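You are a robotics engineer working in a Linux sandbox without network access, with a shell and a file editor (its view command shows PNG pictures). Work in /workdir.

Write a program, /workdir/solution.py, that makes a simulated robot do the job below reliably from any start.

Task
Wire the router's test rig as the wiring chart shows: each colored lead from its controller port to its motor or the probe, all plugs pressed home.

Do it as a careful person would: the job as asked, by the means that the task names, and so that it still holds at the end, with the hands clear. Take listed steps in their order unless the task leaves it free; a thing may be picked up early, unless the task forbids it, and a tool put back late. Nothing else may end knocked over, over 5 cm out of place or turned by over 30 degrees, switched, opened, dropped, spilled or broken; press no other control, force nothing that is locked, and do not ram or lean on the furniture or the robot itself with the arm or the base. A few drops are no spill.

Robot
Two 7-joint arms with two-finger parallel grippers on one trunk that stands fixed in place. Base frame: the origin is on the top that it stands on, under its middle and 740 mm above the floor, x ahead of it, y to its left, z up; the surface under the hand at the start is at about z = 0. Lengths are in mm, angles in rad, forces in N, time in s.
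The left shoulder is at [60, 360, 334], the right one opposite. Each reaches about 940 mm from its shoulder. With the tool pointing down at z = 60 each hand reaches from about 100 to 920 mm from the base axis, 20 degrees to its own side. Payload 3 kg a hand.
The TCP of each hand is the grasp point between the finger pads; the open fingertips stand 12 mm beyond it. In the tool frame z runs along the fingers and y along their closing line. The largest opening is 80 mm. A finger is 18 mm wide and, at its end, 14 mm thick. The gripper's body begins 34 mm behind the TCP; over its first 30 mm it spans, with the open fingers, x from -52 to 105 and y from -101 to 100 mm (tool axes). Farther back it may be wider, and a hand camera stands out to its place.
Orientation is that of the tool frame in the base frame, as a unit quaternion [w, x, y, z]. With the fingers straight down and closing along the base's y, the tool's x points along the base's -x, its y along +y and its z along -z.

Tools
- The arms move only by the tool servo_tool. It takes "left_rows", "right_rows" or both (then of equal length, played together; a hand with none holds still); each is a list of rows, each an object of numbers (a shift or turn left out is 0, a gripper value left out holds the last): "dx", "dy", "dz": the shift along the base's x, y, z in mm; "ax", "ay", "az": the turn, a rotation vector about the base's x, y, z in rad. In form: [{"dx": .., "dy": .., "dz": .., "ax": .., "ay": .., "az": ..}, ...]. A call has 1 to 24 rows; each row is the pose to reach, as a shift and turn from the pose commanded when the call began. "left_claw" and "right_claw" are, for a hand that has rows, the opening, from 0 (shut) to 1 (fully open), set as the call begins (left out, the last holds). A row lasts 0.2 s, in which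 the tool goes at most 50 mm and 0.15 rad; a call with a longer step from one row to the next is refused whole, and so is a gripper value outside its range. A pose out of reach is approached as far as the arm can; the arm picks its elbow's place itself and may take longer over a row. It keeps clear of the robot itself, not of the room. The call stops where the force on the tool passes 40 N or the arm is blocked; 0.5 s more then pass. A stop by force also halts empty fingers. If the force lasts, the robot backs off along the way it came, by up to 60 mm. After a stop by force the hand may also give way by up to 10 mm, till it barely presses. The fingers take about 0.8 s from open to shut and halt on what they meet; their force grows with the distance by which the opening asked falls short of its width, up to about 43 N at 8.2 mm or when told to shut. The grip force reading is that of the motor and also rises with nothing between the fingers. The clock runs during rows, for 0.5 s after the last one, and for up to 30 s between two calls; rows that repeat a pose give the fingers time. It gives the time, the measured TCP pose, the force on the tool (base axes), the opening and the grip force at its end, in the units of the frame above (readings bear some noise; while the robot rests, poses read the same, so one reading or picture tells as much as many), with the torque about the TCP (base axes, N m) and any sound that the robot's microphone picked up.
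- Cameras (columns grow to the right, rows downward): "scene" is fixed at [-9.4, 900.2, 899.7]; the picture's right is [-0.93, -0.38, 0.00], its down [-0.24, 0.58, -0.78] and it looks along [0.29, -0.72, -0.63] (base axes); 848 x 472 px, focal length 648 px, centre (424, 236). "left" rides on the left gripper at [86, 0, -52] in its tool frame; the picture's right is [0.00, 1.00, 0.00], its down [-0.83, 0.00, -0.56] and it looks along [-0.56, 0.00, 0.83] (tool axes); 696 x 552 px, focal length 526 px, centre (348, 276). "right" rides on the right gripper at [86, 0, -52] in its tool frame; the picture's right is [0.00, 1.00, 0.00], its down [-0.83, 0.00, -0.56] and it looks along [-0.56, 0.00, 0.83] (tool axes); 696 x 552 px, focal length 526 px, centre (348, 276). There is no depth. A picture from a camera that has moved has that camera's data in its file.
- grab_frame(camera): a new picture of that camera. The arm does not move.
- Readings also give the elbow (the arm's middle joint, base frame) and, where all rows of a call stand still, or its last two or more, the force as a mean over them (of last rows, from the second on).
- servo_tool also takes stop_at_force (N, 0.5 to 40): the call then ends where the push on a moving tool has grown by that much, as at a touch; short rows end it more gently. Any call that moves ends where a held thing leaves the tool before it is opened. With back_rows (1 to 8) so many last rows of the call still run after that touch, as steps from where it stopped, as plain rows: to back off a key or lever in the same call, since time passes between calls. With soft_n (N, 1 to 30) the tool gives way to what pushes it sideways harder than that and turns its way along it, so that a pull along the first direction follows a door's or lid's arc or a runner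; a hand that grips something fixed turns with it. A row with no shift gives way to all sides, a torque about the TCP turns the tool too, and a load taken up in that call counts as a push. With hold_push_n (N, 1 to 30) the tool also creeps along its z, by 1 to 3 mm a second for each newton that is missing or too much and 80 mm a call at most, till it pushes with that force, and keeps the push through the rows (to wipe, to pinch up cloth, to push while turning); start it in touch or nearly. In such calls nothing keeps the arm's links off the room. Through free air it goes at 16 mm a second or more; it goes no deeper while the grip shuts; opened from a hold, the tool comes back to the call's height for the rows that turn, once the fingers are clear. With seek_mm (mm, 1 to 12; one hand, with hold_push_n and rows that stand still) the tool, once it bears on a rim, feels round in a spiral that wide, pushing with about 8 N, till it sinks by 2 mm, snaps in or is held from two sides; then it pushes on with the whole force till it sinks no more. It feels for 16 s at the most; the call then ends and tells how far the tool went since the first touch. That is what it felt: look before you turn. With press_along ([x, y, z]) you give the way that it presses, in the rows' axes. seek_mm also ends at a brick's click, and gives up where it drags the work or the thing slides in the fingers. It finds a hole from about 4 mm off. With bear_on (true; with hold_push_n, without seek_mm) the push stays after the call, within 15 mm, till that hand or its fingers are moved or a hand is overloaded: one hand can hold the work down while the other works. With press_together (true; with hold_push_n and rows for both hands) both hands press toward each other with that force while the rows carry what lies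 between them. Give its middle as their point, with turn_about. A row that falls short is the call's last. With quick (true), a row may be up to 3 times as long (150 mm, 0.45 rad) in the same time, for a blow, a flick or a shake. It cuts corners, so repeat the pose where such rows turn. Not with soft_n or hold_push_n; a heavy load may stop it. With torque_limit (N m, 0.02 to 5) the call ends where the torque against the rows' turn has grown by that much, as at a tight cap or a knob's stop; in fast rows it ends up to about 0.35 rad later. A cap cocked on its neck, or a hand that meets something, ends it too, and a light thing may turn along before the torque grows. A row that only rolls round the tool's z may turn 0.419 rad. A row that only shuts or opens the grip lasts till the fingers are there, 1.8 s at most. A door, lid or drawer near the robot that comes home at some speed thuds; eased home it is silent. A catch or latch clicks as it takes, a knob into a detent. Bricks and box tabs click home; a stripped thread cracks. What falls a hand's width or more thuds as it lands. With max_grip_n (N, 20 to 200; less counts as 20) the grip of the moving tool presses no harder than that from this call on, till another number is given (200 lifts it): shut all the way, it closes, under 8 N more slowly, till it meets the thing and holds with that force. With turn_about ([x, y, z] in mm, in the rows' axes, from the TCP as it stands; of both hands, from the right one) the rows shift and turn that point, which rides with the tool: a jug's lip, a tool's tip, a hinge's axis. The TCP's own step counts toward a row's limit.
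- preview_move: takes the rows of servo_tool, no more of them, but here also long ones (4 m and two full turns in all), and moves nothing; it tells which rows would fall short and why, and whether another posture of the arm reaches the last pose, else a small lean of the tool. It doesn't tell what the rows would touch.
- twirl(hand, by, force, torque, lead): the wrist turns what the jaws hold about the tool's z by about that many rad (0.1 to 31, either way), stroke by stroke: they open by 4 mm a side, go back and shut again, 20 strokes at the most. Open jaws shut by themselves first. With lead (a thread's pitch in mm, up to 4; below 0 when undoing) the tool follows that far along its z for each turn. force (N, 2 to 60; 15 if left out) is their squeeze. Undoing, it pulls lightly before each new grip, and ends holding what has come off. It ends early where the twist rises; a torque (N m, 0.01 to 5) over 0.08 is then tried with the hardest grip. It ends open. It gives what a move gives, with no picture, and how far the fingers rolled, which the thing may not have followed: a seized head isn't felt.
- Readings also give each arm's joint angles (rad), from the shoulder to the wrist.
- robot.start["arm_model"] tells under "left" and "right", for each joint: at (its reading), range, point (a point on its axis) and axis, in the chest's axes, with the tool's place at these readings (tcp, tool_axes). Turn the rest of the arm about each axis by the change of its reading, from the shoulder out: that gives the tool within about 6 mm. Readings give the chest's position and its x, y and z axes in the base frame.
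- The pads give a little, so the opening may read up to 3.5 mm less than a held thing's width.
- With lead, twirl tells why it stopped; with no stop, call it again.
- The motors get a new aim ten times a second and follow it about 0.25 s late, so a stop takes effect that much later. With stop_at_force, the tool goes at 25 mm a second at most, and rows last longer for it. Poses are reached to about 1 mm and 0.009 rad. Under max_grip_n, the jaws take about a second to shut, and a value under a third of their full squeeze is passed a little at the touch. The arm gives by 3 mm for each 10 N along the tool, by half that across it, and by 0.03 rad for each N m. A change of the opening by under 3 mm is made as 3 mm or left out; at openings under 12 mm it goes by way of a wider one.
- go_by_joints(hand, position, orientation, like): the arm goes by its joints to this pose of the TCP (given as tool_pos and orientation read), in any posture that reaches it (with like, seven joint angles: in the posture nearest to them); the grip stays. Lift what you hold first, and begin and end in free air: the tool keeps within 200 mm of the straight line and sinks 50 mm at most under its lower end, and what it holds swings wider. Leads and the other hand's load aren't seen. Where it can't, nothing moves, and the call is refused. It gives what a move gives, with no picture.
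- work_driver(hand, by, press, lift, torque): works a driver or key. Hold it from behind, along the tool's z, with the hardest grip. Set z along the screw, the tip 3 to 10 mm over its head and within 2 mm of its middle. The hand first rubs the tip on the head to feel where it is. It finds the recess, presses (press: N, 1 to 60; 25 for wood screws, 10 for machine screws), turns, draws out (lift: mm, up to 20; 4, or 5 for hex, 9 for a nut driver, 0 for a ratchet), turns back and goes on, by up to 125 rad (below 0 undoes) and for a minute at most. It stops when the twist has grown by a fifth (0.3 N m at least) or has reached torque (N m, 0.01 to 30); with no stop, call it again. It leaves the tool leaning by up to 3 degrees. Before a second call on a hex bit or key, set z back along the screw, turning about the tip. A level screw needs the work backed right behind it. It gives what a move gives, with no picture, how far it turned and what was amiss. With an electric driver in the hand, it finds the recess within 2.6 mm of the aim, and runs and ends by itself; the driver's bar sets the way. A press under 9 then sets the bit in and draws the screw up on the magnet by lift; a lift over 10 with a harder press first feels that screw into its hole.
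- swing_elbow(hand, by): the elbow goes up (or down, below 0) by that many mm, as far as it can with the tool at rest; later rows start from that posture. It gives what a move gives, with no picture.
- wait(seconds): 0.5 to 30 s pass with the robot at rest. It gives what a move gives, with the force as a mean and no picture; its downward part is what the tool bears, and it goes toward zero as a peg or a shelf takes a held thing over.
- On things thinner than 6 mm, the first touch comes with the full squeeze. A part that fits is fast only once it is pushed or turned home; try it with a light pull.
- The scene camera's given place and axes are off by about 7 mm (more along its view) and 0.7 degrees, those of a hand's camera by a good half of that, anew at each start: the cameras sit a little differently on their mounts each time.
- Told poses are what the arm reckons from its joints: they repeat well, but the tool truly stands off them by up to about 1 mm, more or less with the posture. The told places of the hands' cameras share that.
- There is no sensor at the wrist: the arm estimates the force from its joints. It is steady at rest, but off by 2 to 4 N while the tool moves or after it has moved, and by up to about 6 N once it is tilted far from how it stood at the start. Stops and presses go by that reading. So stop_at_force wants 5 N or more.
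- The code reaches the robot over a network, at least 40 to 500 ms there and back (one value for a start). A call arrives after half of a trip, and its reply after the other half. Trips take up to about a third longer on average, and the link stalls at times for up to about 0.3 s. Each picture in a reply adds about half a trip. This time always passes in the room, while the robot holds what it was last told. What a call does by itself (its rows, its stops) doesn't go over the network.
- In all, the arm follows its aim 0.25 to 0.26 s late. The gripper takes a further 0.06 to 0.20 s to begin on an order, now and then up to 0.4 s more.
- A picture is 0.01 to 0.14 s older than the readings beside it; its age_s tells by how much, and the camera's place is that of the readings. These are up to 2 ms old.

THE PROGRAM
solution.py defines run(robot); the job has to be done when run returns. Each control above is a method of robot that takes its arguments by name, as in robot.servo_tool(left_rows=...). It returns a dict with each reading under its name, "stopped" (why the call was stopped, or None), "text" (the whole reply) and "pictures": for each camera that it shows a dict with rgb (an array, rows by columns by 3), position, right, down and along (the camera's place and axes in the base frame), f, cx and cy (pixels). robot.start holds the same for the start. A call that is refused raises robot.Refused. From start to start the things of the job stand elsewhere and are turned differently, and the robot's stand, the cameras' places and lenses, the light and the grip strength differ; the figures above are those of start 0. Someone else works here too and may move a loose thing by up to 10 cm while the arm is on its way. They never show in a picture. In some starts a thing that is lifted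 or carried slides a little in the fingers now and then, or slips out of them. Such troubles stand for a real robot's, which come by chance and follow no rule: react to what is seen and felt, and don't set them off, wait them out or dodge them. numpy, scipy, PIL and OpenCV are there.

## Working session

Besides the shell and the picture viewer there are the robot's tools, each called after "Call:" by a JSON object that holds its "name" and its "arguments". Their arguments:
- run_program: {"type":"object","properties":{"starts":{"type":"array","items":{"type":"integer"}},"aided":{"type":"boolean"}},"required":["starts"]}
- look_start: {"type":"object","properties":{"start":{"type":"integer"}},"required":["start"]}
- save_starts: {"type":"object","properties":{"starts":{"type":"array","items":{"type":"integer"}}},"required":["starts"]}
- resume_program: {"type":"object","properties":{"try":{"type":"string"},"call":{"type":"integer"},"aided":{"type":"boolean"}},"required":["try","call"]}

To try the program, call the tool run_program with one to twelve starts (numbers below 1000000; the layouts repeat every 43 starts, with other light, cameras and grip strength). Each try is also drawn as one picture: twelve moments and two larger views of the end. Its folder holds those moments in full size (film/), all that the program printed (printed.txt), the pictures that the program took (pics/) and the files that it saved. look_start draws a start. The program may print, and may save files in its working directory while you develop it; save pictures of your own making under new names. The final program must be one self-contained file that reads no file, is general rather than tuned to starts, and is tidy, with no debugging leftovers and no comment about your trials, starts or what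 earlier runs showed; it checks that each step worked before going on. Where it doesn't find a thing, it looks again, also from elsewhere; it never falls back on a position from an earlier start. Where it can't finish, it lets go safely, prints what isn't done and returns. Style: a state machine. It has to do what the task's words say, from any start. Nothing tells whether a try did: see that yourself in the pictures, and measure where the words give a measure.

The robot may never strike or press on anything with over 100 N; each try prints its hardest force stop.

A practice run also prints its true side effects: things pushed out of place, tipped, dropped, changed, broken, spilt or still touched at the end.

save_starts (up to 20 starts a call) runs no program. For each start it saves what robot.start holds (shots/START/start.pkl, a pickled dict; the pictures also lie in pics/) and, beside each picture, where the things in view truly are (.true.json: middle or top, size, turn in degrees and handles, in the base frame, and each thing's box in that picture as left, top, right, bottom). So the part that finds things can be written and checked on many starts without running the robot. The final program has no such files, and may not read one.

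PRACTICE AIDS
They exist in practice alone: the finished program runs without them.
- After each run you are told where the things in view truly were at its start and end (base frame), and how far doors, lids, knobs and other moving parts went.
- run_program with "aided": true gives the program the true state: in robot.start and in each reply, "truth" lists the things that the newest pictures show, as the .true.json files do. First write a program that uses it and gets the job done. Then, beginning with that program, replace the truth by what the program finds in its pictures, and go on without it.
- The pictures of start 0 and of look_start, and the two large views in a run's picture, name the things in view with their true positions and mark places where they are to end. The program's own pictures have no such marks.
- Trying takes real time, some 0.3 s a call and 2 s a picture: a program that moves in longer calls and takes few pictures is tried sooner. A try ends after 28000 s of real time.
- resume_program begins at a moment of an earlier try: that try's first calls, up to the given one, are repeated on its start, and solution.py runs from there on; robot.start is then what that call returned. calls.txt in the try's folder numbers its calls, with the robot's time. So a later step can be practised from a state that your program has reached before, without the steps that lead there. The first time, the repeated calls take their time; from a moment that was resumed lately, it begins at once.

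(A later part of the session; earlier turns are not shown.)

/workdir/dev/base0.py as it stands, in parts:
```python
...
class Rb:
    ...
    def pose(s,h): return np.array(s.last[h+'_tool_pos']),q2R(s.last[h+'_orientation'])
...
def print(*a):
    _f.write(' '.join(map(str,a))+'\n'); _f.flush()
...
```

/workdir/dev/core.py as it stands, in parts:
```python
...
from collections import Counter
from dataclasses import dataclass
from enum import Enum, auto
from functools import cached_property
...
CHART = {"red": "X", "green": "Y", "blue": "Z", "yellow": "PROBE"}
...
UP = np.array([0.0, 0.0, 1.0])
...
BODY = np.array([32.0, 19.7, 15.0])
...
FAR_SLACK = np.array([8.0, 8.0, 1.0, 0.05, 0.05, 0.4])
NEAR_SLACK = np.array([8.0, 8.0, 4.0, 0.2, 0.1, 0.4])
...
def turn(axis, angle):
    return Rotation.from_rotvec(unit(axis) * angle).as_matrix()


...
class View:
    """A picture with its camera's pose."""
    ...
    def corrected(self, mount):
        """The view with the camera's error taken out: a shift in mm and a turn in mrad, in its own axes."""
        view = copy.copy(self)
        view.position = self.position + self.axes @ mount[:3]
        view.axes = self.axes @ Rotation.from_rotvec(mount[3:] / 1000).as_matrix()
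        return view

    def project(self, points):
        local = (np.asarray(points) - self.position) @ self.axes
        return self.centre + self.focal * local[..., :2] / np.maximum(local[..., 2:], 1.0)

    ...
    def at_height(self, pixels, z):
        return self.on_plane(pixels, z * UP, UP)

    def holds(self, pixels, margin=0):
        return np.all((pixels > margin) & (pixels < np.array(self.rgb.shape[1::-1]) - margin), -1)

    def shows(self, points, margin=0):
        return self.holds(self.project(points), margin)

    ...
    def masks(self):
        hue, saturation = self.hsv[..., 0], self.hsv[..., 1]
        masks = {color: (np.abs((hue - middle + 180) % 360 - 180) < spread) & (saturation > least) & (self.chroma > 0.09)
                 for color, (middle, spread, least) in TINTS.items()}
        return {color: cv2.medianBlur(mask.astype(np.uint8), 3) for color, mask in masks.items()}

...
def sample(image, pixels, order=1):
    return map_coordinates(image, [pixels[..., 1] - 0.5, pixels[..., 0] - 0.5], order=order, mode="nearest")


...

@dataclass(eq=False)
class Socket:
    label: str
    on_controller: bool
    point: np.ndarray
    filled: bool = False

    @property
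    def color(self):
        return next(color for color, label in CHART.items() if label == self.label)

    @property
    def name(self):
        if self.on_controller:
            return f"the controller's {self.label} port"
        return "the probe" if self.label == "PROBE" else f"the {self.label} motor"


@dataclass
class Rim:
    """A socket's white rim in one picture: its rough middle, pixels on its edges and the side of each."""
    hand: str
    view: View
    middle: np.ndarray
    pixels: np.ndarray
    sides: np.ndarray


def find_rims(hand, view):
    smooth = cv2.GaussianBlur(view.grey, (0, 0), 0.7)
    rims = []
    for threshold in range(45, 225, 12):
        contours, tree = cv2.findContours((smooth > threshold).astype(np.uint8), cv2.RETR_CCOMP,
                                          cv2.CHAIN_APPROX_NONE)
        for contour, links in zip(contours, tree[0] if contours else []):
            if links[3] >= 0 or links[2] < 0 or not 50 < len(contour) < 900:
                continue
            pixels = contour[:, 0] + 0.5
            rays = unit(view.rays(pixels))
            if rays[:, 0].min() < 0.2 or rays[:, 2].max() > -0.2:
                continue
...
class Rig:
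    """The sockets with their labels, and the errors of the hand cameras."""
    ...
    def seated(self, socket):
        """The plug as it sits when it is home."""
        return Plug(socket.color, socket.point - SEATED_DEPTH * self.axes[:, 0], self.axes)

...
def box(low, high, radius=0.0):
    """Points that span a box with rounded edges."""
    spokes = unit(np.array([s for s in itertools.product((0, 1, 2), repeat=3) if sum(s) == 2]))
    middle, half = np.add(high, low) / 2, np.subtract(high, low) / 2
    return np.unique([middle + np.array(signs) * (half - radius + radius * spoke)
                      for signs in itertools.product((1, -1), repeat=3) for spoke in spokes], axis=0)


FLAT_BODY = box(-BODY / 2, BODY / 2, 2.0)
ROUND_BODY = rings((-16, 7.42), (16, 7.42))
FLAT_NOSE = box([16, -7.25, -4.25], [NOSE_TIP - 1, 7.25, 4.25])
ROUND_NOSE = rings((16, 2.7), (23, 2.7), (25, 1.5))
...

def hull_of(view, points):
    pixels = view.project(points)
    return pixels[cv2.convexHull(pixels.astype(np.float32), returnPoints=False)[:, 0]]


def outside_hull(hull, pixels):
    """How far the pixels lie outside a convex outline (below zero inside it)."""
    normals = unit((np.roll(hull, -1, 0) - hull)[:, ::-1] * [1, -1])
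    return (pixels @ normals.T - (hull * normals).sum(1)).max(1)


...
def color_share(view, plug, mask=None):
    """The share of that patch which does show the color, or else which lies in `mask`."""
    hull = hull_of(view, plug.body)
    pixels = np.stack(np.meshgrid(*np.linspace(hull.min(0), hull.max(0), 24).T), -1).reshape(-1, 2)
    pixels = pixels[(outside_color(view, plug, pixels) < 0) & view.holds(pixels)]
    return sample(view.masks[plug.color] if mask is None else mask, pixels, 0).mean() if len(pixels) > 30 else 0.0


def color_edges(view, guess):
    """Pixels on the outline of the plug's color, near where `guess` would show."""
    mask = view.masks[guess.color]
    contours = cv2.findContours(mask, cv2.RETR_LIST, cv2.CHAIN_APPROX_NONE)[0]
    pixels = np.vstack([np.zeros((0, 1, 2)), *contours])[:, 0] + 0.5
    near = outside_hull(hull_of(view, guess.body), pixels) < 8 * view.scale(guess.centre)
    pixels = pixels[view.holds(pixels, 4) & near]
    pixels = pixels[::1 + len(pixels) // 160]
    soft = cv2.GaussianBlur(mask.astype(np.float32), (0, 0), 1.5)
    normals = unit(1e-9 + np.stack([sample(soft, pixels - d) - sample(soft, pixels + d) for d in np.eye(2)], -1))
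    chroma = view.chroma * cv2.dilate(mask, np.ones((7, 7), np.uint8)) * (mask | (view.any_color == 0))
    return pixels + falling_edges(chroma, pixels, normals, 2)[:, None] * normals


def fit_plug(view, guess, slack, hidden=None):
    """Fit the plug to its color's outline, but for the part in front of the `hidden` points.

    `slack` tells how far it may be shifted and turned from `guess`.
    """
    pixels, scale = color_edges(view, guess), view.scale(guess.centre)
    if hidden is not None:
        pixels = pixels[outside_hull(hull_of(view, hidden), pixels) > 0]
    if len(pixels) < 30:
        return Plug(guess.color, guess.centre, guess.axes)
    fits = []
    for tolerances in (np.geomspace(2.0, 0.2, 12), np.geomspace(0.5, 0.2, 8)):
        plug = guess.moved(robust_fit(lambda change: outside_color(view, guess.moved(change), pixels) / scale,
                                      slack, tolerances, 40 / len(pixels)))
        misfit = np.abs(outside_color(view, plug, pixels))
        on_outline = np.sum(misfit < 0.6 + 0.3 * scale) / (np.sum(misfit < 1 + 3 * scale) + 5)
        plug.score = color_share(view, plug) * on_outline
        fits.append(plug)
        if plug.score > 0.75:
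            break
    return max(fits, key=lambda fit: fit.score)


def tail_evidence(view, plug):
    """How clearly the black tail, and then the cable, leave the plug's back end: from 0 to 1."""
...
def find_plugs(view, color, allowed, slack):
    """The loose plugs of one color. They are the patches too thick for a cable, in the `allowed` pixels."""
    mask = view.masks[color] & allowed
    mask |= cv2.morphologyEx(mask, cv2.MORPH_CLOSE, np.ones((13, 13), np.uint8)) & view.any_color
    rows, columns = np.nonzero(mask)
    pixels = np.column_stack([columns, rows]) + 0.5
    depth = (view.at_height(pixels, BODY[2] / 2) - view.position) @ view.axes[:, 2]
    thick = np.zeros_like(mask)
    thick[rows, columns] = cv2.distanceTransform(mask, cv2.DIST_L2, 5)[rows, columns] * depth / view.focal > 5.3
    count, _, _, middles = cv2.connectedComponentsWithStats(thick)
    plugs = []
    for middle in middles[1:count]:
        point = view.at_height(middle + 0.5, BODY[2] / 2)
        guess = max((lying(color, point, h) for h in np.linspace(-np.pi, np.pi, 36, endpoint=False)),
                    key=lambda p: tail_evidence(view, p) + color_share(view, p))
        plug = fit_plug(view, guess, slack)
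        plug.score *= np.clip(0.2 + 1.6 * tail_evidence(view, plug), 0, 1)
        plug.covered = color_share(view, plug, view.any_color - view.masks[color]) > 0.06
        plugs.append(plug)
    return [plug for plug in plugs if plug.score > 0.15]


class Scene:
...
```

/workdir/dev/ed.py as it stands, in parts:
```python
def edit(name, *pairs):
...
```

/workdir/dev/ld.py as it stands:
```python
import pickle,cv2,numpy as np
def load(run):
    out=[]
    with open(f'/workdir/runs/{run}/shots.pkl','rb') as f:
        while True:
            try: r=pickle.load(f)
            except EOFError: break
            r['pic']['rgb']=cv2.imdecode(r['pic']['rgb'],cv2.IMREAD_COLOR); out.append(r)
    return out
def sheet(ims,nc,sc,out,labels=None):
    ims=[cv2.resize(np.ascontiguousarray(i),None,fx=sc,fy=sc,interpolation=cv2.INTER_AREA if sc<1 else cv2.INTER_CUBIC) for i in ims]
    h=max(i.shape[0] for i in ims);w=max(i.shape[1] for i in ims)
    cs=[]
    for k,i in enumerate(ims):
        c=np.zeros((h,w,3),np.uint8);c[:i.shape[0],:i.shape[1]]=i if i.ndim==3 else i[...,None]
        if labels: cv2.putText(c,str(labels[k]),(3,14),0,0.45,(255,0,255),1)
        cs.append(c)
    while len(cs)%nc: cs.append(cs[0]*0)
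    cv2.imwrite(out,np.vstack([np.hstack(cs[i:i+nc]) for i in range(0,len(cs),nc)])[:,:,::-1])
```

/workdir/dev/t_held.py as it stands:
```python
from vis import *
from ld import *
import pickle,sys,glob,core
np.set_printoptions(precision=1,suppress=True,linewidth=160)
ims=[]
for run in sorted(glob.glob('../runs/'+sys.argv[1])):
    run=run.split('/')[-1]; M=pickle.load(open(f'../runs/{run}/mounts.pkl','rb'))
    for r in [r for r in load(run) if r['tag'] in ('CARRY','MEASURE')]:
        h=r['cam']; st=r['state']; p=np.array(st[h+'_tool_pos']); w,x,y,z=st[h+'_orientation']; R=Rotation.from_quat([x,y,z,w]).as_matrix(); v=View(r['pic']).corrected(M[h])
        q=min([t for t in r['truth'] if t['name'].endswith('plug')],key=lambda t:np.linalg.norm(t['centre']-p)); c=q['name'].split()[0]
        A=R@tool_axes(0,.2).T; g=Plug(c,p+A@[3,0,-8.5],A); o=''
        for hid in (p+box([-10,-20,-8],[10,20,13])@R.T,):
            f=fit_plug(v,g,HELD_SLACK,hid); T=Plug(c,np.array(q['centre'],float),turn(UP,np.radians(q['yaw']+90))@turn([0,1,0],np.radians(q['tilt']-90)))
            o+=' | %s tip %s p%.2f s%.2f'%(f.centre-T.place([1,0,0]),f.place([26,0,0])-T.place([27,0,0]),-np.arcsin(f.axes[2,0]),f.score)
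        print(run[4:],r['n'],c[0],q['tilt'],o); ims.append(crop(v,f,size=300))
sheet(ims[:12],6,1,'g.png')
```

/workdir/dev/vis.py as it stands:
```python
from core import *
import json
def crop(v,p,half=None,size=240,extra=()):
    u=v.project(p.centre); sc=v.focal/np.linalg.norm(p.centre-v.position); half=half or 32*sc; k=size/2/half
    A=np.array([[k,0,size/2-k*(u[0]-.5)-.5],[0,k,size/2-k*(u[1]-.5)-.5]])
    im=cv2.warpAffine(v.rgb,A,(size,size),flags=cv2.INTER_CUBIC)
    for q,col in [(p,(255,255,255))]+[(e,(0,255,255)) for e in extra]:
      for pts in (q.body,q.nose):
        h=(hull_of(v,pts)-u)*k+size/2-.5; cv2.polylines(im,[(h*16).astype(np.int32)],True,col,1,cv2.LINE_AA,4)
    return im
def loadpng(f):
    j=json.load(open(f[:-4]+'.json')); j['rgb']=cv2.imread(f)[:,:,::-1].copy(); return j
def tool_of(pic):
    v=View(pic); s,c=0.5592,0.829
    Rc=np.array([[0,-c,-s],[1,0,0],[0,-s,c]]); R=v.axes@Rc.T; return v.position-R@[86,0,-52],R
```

View /workdir/dev/g.png

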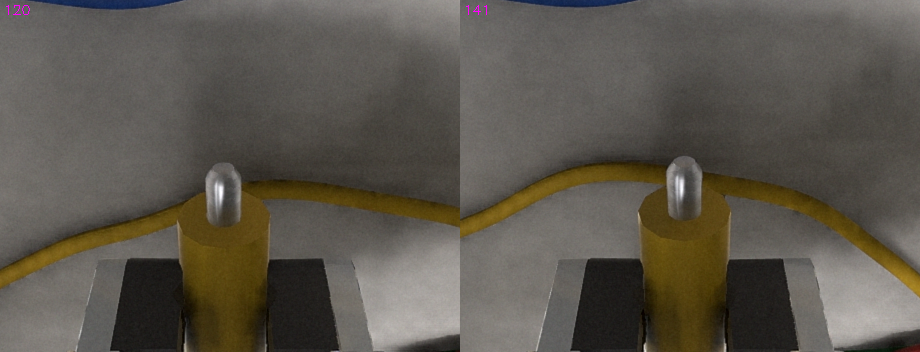

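```bash
cd /workdir/dev; cat ed.py; python3 - <<'E'
from ed import edit
edit('a_head.py',("from dataclasses import dataclass\n","from dataclasses import dataclass, replace\n"))
edit('d_plugs.py',
(("@dataclass(eq=False)\nclass Plug:","def hull_of"),'''@dataclass(eq=False)
class Plug:
    """A plug's pose: its x points to the nose, its z away from the side that it lies on.

    A flat plug is `on_edge` if that is a narrow side, and `covered` if another cable runs over it.
    """
    color: str
    centre: np.ndarray
    axes: np.ndarray
    on_edge: bool = False
    covered: bool = False
    score: float = 0.0

    @property
    def is_round(self):
        return CHART[self.color] == "PROBE"

    @property
    def width(self):
        return BODY[2] if self.is_round or self.on_edge else BODY[1]

    @property
    def height(self):
        return BODY[1] if self.on_edge else BODY[2]

    @property
    def heading(self):
        return np.arctan2(self.axes[1, 0], self.axes[0, 0])

    @property
    def pitch(self):
        return -np.arcsin(self.axes[2, 0])

    @property
    def body(self):
        return self.place(ROUND_BODY if self.is_round else FLAT_BODY[:, [0, 2, 1]] if self.on_edge else FLAT_BODY)

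    @property
    def nose(self):
        return self.place(ROUND_NOSE if self.is_round else FLAT_NOSE[:, [0, 2, 1]] if self.on_edge else FLAT_NOSE)

    def place(self, points):
        return self.centre + np.asarray(points) @ self.axes.T

    def seen_from(self, position, axes):
        """The plug's pose in the frame of a tool."""
        return replace(self, centre=(self.centre - position) @ axes, axes=axes.T @ self.axes)

    def carried_to(self, position, axes):
        """The other way round: where the held plug is when the tool is at that pose."""
        return replace(self, centre=position + axes @ self.centre, axes=axes @ self.axes)

    def moved(self, change):
        """Shifted and turned by `change`, which counts along and about the plug's own axes."""
        return replace(self, centre=self.place(change[:3]), axes=self.axes @ Rotation.from_rotvec(change[3:]).as_matrix())


def lying(color, point, heading, on_edge=False):
    return Plug(color, np.array([point[0], point[1], BODY[1 if on_edge else 2] / 2]), turn(UP, heading), on_edge)


'''),
(("def color_edges","    pixels = pixels[::1 + len"),'''def color_edges(view, guess):
    """Pixels on the outline of the plug's color, near where `guess` would show and not on a cable."""
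    mask, scale = view.masks[guess.color], view.scale(guess.centre)
    contours = cv2.findContours(mask, cv2.RETR_LIST, cv2.CHAIN_APPROX_NONE)[0]
    pixels = np.vstack([np.zeros((0, 1, 2)), *contours])[:, 0] + 0.5
    core = cv2.distanceTransform(mask, cv2.DIST_L2, 5) > 3.4 * scale
    from_core = sample(cv2.distanceTransform((~core).astype(np.uint8), cv2.DIST_L2, 5), pixels)
    near = (outside_hull(hull_of(view, guess.body), pixels) < 8 * scale) & (from_core < 6.5 * scale)
    pixels = pixels[view.holds(pixels, 4) & near]
'''),
("        return Plug(guess.color, guess.centre, guess.axes)\n","        return replace(guess, score=0.0)\n"),
(("    for middle in middles[1:count]:","        plug.score *= np.clip(0.2"),'''    for middle in middles[1:count]:
        fits = []
        for on_edge in (False, True):
            point = view.at_height(middle + 0.5, BODY[1 if on_edge else 2] / 2)
            guess = max((lying(color, point, h, on_edge) for h in np.linspace(-np.pi, np.pi, 36, endpoint=False)),
                        key=lambda p: tail_evidence(view, p) + color_share(view, p))
            fits.append(fit_plug(view, guess, slack))
            if guess.is_round or fits[0].score > 0.88:
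                break
        plug = max(fits, key=lambda fit: fit.score - 0.06 * fit.on_edge)
'''))
E
cat src/*.py > core.py; cat > t_edge.py <<'E'
from vis import *
from ld import *
import pickle,sys,glob,core
from multiprocessing import Pool
def one(a):
    run,r,M=a; v=View(r['pic']).corrected(M[r['cam']]); out=[]
    for t in r['truth']:
        if not t['name'].endswith('plug'): continue
        c=t['name'].split()[0]; C=np.array(t['centre'],float)
        if C[2]>12 or c=='yellow' or not v.shows(C,40): continue
        allowed=np.zeros_like(v.any_color); u=v.project(C); cv2.circle(allowed,(int(u[0]),int(u[1])),int(45*v.scale(C)),1,-1)
        P=[p for p in find_plugs(v,c,allowed,NEAR_SLACK if r['tag']=='INSPECT' else FAR_SLACK) if np.linalg.norm(p.centre-C)<15]
        p=max(P,key=lambda p:p.score,default=None)
        out.append((run,r['n'],r['tag'],c,t['centre'][2]>=10 and t['tilt']==90,p and p.on_edge,p and round(p.score,2),p and np.linalg.norm((p.centre-C)[:2]).round(1)))
    return out
jobs=[]
for run in sorted(glob.glob('../runs/'+sys.argv[1])):
    run=run.split('/')[-1]; M=pickle.load(open(f'../runs/{run}/mounts.pkl','rb'))
    jobs+=[(run,r,M) for r in load(run) if r['tag'] in ('INSPECT','SURVEY') and r['truth']]
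with Pool(4) as p: res=sum(p.map(one,jobs),[])
from collections import Counter
print(Counter((r[2],'edge' if r[4] else 'flat',r[5]) for r in res))
for k in ('INSPECT','SURVEY'):
  for e in (False,True):
    q=[r for r in res if r[2]==k and r[4]==e and r[5] is not None]
    if q: print(k,e,'score',np.percentile([r[6] for r in q],[5,50]),'err',np.percentile([r[7] for r in q],[50,95]))
print([r for r in res if bool(r[4])!=r[5]][:14])
E
nproc; time python3 t_edge.py '014*'; python3 t_held.py '01[34]*' | awk '{print}' | cut -c1-110 | tail -42
```

```text
def edit(name, *pairs):
    p='/workdir/dev/src/'+name; s=open(p).read()
    for old,new in pairs:
        if isinstance(old,tuple):
            a=s.index(old[0]); b=s.index(old[1],a) if old[1] else len(s); s=s[:a]+new+s[b:]
        else:
            assert s.count(old)==1,(name,old,s.count(old)); s=s.replace(old,new)
    open(p,'w').write(s)
2
Counter({('SURVEY', 'flat', False): 179, ('SURVEY', 'edge', True): 46, ('INSPECT', 'flat', False): 40, ('SURVEY', 'flat', True): 14, ('INSPECT', 'edge', True): 14, ('SURVEY', 'flat', None): 10, ('INSPECT', 'flat', None): 4, ('SURVEY', 'edge', False): 2, ('SURVEY', 'edge', None): 1, ('INSPECT', 'flat', True): 1})
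INSPECT False score [0.91 0.96] err [1.1 2. ]
INSPECT True score [0.923 0.94 ] err [0.85  1.505]
SURVEY False score [0.642 0.92 ] err [1.8  3.38]
SURVEY True score [0.19  0.725] err [1.8 4.3]
[('014_start0', 137, 'SURVEY', 'blue', False, True, np.float64(0.8), np.float64(1.8)), ('014_start0', 283, 'SURVEY', 'green', True, False, np.float64(0.54), np.float64(4.3)), ('014_start19', 39, 'INSPECT', 'red', False, None, None, None), ('014_start19', 51, 'SURVEY', 'red', False, True, np.float64(0.86), np.float64(2.2)), ('014_start19', 64, 'SURVEY', 'red', False, True, np.float64(0.86), np.float64(2.3)), ('014_start19', 79, 'SURVEY', 'red', False, True, np.float64(0.83), np.float64(2.8)), ('014_start19', 92, 'SURVEY', 'red', False, True, np.float64(0.82), np.float64(2.7)), ('014_start19', 145, 'SURVEY', 'blue', False, True, np.float64(0.91), np.float64(1.8)), ('014_start19', 163, 'SURVEY', 'blue', False, True, np.float64(0.9), np.float64(2.2)), ('014_start22', 25, 'INSPECT', 'blue', False, None, None, None), ('014_start22', 40, 'INSPECT', 'red', False, None, None, None), ('014_start22', 50, 'SURVEY', 'green', False, True, np.float64(0.6), np.float64(5.2)), ('014_start22', 71, 'SURVEY', 'blue', False, True, np.float64(0.76), np.float64(1.4)), ('014_start34', 46, 'SURVEY', 'green', False, None, None, None)]
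start0 31 r 90  | [-0.3 -0.8 -1.1] tip [-0.3 -1.  -0.3] p-0.03 s0.92
start0 82 y 91  | [ 0.2 -0.4  0.8] tip [ 0.2 -0.5  0.4] p0.03 s0.86
start0 100 y 90  | [-0.3 -0.4  0.3] tip [-0.3 -0.2 -0.6] p0.03 s0.88
start0 158 y 90  | [ 0.2 -0.3  0.2] tip [ 0.2  0.2 -0.6] p0.03 s0.86
start0 193 y 90  | [ 0.5 -0.   1. ] tip [ 0.5 -0.   0.1] p0.03 s0.87
start0 341 b 90  | [ 0.4 -0.8 -1.5] tip [ 0.4 -0.7 -0.6] p-0.03 s0.92
start0 389 g 90  | [ 0.3 -0.7 -1.1] tip [ 0.3 -0.8 -0.5] p-0.02 s0.90
start19 31 r 90  | [-0.6 -1.  -1.5] tip [-0.6 -0.9 -0.2] p-0.05 s0.91
start19 82 y 83  | [-1.8 -1.5 -1.4] tip [-1.7 -0.8 -7.1] p0.10 s0.82
start19 100 y 81  | [-0.6 -1.  -0.4] tip [-0.5 -3.  -8.5] p0.16 s0.88
start19 120 y 90  | [-0.9 -0.7  0.1] tip [-0.9 -0.8 -0.1] p0.01 s0.75
start19 141 y 90  | [-1.  -1.7  1. ] tip [-1.  -1.7 -0.2] p0.05 s0.82
start19 157 y 90  | [-0.6 -1.5 -0.3] tip [-0.6 -1.9 -0.7] p0.02 s0.71
start19 186 y 90  | [-0.8 -1.7  1.7] tip [-0.8 -1.7  0.6] p0.04 s0.83
start22 32 y 90  | [-0.3 -1.4  0. ] tip [-0.3 -1.2 -0.6] p0.03 s0.80
start22 81 r 90  | [ 0.3 -0.5 -0.4] tip [ 0.3 -0.3  0.3] p-0.03 s0.90
start22 136 g 90  | [-0.1 -0.1 -0.9] tip [-0.1 -0.3 -0.7] p-0.01 s0.87
start22 168 b 90  | [-0.4 -0.6 -0.3] tip [-0.4 -0.8 -0.8] p0.02 s0.91
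start22 213 g 90  | [ 0.7 -1.1  2.3] tip [ 0.5 -0.8 -0.4] p0.10 s0.84
start34 32 y 90  | [-0.3  1.   0. ] tip [-0.3  1.  -0.3] p0.01 s0.77
start34 71 r 91  | [6.5 0.4 7.4] tip [6.5 0.2 9.8] p-0.08 s0.69
start34 152 b 90  | [6.4 0.2 7.3] tip [6.4 0.1 8.3] p-0.04 s0.63
start0 30 r 90  | [ 0.  -0.5 -1.9] tip [-0.  -0.4 -0.7] p-0.05 s0.91
start0 84 g 90  | [-0.4 -0.6 -1.3] tip [-0.5 -0.5 -1. ] p-0.01 s0.90
start0 111 b 90  | [ 0.4 -0.6  0.3] tip [ 0.4 -0.3  0.4] p-0.00 s0.91
start0 145 y 90  | [ 0.4  0.2 -0.2] tip [ 0.4  0.5 -0.6] p0.02 s0.86
start0 175 b 90  | [ 3.   0.3 -1.6] tip [54.9  1.  -0.6] p-0.04 s0.92
start19 30 r 90  | [-0.4 -0.8 -0.5] tip [-0.4 -0.8  0.2] p-0.03 s0.92
start19 44 g 90  | [-0.4 -0.2 -1.3] tip [-0.4 -0.1 -0.5] p-0.03 s0.88
start19 71 y 90  | [-0.2 -1.1  1.1] tip [-0.2 -0.9  1. ] p0.01 s0.84
start19 99 b 89  | [-0.  -0.2 -0.9] tip [-0.1 -0.1 -0.8] p-0.02 s0.92
start19 127 r 90  | [-0.3 -0.1 -0.3] tip [-0.3  0.1  0.3] p-0.02 s0.89
start19 157 g 90  | [-0.1 -0.4  0. ] tip [-0.1 -0.7  0.4] p-0.02 s0.89
start19 171 b 90  | [ 2.8 -0.9 -0.7] tip [54.8 -0.1  0.7] p-0.05 s0.90
start19 211 y 91  | [ 0.4 -0.6  1.2] tip [ 0.5 -2.2  1.1] p0.02 s0.79
start22 30 y 90  | [-0.7 -0.7  0. ] tip [-0.7 -0.2 -0.2] p0.01 s0.82
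start22 65 g 90  | [ 0.7  0.8 -2. ] tip [ 0.7  0.8 -1. ] p-0.04 s0.88
start34 31 y 90  | [-0.1  0.9 -0.2] tip [-0.1  0.8 -0.6] p0.01 s0.77
start34 65 r 90  | [1.3 0.4 0.5] tip [1.3 0.4 1.2] p-0.03 s0.92
start34 92 g 89  | [ 0.9 -0.9 -1.6] tip [ 0.9 -1.  -1.6] p-0.02 s0.90
start34 110 y 90  | [ 0.3 -0.3  0.1] tip [ 0.3 -0.3 -0.1] p0.01 s0.84
start34 207 b 90  | [ 0.6  0.7 -0.6] tip [0.6 0.8 0.7] p-0.05 s0.90
real	0m49.430s
user	1m18.872s
sys	0m8.740s
```

```bash
cd /workdir/dev; sed -i 's/fit.score - 0.06 \* fit.on_edge/fit.score - 0.13 * fit.on_edge/' src/d_plugs.py; cat src/*.py > core.py; python3 t_edge.py '014*' | head -1; cat > t_seat.py <<'E'
from vis import *
from ld import *
import pickle,sys,glob,core
np.set_printoptions(precision=1,suppress=True,linewidth=160)
def load_rig(run):
    rig=Rig.__new__(Rig); rig.__dict__.update(pickle.load(open(f'../runs/{run}/rig.pkl','rb'))); rig.sockets=[Socket(*s) for s in rig.sockets]; return rig
if __name__=='__main__':
  ims=[]
  for run in sorted(glob.glob('../runs/'+sys.argv[1])):
    run=run.split('/')[-1]; rig=load_rig(run); D={}; E=[]
    for r in [r for r in load(run) if r['tag']=='SURVEY' and r['truth']]:
        v=View(r['pic']).corrected(rig.mounts[r['cam']])
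        for i,s in enumerate(rig.sockets):
            g=rig.seated(s)
            if not v.shows(g.body,4).all(): continue
            there=any(np.linalg.norm(np.array(t['centre'])-g.centre)<4 for t in r['truth'] if t['name'].endswith('plug'))
            f=fit_plug(v,g.moved([-3,0,0,0,0,0]),np.array([6,2,.3,.01,.02,.03]),g.place(box([12,-14,-9],[40,14,9])))
            if there: D.setdefault((i,r['cam'][0]),[]).append([*(f.centre-g.centre)[:2],f.score,color_share(v,g)])
            else: E.append((round(f.score,2),round(color_share(v,g),2),r['n'],i))
    print(run,'empty',sorted(E)[-2:])
    for k,d in sorted(D.items()): d=np.array(d); print('  ',k,len(d),'dx',d[:,0].min().round(1),d[:,0].max().round(1),'dy',d[:,1].mean().round(1),'score',d[:,2].min().round(2),'share',d[:,3].min().round(2))
E
python3 t_seat.py '014*'
```

```text
Counter({('SURVEY', 'flat', False): 190, ('INSPECT', 'flat', False): 40, ('SURVEY', 'edge', True): 39, ('INSPECT', 'edge', True): 11, ('SURVEY', 'flat', None): 9, ('SURVEY', 'edge', False): 7, ('INSPECT', 'flat', None): 4, ('SURVEY', 'flat', True): 4, ('SURVEY', 'edge', None): 3, ('INSPECT', 'edge', False): 3, ('INSPECT', 'flat', True): 1})
014_start0 empty [(0.0, np.float64(0.14), 154, 6), (0.0, np.float64(0.15), 23, 0)]
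   (2, 'r') 16 dx 1.9 2.1 dy 1.4 score 0.8 share 0.84
   (3, 'l') 19 dx 1.7 2.3 dy -0.8 score 0.89 share 0.92
   (3, 'r') 19 dx 1.5 2.4 dy 1.5 score 0.75 share 0.89
   (4, 'l') 21 dx 1.5 2.2 dy -0.4 score 0.84 share 0.9
   (4, 'r') 21 dx 2.3 2.5 dy 2.3 score 0.77 share 0.84
   (5, 'l') 24 dx 1.3 1.9 dy -0.7 score 0.93 share 0.93
   (5, 'r') 24 dx 1.9 2.4 dy 3.8 score 0.87 share 0.83
   (6, 'l') 14 dx 1.8 2.3 dy 0.4 score 0.92 share 0.93
014_start19 empty [(0.0, np.float64(0.14), 119, 6), (0.0, np.float64(0.14), 134, 6)]
   (0, 'r') 7 dx 0.2 0.3 dy 1.6 score 0.94 share 0.91
   (1, 'r') 1 dx 0.3 0.3 dy 1.6 score 0.83 share 0.88
   (2, 'r') 11 dx -0.0 0.5 dy 2.2 score 0.49 share 0.78
   (3, 'l') 9 dx 0.9 1.8 dy 1.4 score 0.81 share 0.93
   (3, 'r') 9 dx 0.0 0.4 dy 2.7 score 0.79 share 0.89
   (4, 'l') 13 dx 0.8 1.4 dy 0.4 score 0.7 share 0.93
   (4, 'r') 13 dx -0.2 0.3 dy 2.5 score 0.84 share 0.85
   (5, 'l') 14 dx 0.9 1.7 dy 1.4 score 0.81 share 0.92
   (5, 'r') 14 dx 0.2 0.7 dy 3.0 score 0.87 share 0.85
   (6, 'l') 4 dx 0.8 1.1 dy 1.3 score 0.79 share 0.95
   (7, 'l') 5 dx 0.4 0.9 dy 0.6 score 0.54 share 0.92
014_start22 empty [(0.0, np.float64(0.12), 37, 1), (0.0, np.float64(0.13), 50, 1)]
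   (2, 'r') 3 dx 1.1 1.4 dy 1.0 score 0.49 share 0.88
   (4, 'l') 1 dx 0.5 0.5 dy -1.8 score 0.89 share 0.92
   (4, 'r') 1 dx 2.0 2.0 dy -0.1 score 0.54 share 0.9
014_start34 empty [(np.float64(0.87), np.float64(0.87), 245, 2), (np.float64(0.9), np.float64(0.84), 231, 2)]
   (1, 'r') 18 dx 1.2 2.7 dy 0.7 score 0.84 share 0.88
   (2, 'r') 14 dx 2.3 2.6 dy 1.2 score 0.82 share 0.84
   (4, 'l') 19 dx -0.1 0.6 dy -1.0 score 0.91 share 0.93
   (4, 'r') 19 dx 2.5 3.1 dy 1.4 score 0.89 share 0.86
   (5, 'l') 21 dx 0.1 0.8 dy -0.1 score 0.92 share 0.97
   (5, 'r') 21 dx 2.6 3.4 dy 1.3 score 0.88 share 0.88
   (6, 'l') 2 dx 0.4 0.6 dy 0.4 score 0.94 share 0.98
```

```bash
cd /workdir/dev; grep -n "truth" ../runs/014_start34/log.txt | grep -o "y(4[0-9]*,-1[0-9]*,[^)]*)" | uniq -c; grep -n "pop" ../runs/014_start34/log.txt | cut -c1-120;  python3 - <<'E'
from t_seat import *
rig=load_rig('014_start34'); ims=[]
for r in load('014_start34'):
    if r['n'] in (214,231,240,245,262):
        v=View(r['pic']).corrected(rig.mounts[r['cam']]); g=rig.seated(rig.sockets[2])
        f=fit_plug(v,g.moved([-3,0,0,0,0,0]),np.array([6,2,.3,.01,.02,.03]),g.place(box([12,-14,-9],[40,14,9])))
        print(r['n'],f.centre-g.centre,f.score,[t['centre'] for t in r['truth'] if t['name']=='yellow plug'])
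E
```

```text
      5 y(458,-108,46 h0 t89)
     18 y(458,-108,46 h-1 t89)
      1 y(454,-107,46 h-3 t89)
      3 y(454,-107,47 h-3 t89)
      8 y(452,-106,43 h-4 t97)
      1 y(452,-104,44 h-9 t95)
      1 y(435,-108,8 h-18 t90)
      1 y(436,-106,8 h-14 t90)
      2 y(438,-105,8 h-7 t90)
474:   #238 servo t=463.5 r n=18 [414.6, -375.2, 379.9] F [0.3, 2.4, -1.1] w 31.2 j [0.2, -0.8, -0.4, 2.7, 0.1, 1.0, -3.
687:   #342 servo t=703.3 l n=8 [410.0, 499.5, 300.6] F [-0.4, 1.2, -1.7] w 32.0 j [0.6, -1.1, -1.0, 2.7, -1.0, 1.1, -2.
688:   #342 servo t=703.3 r n=8 [409.7, -500.7, 300.0] F [-0.4, 2.4, 0.9] w 44.8 j [0.6, -1.1, -1.0, 2.7, -1.0, 1.1, -2.
214 [ 2.5  1.1 -0.1] 0.8741211507168954 [[458.0, -108.0, 46.0], [458.0, -240.0, 46.0]]
231 [-0.9  1.8 -0.1] 0.9043489755452743 [[454.0, -107.0, 46.0], [458.0, -240.0, 46.0]]
240 [-1.2  2.3 -0.1] 0.8570257766027759 [[454.0, -107.0, 47.0], [458.0, -240.0, 46.0]]
245 [-1.   1.8 -0.1] 0.8672499663480953 [[454.0, -107.0, 47.0], [458.0, -240.0, 46.0]]
262 [-3.6  0.5 -0.2] 0.8101219316172587 [[452.0, -106.0, 43.0], [457.0, -239.0, 46.0]]
```

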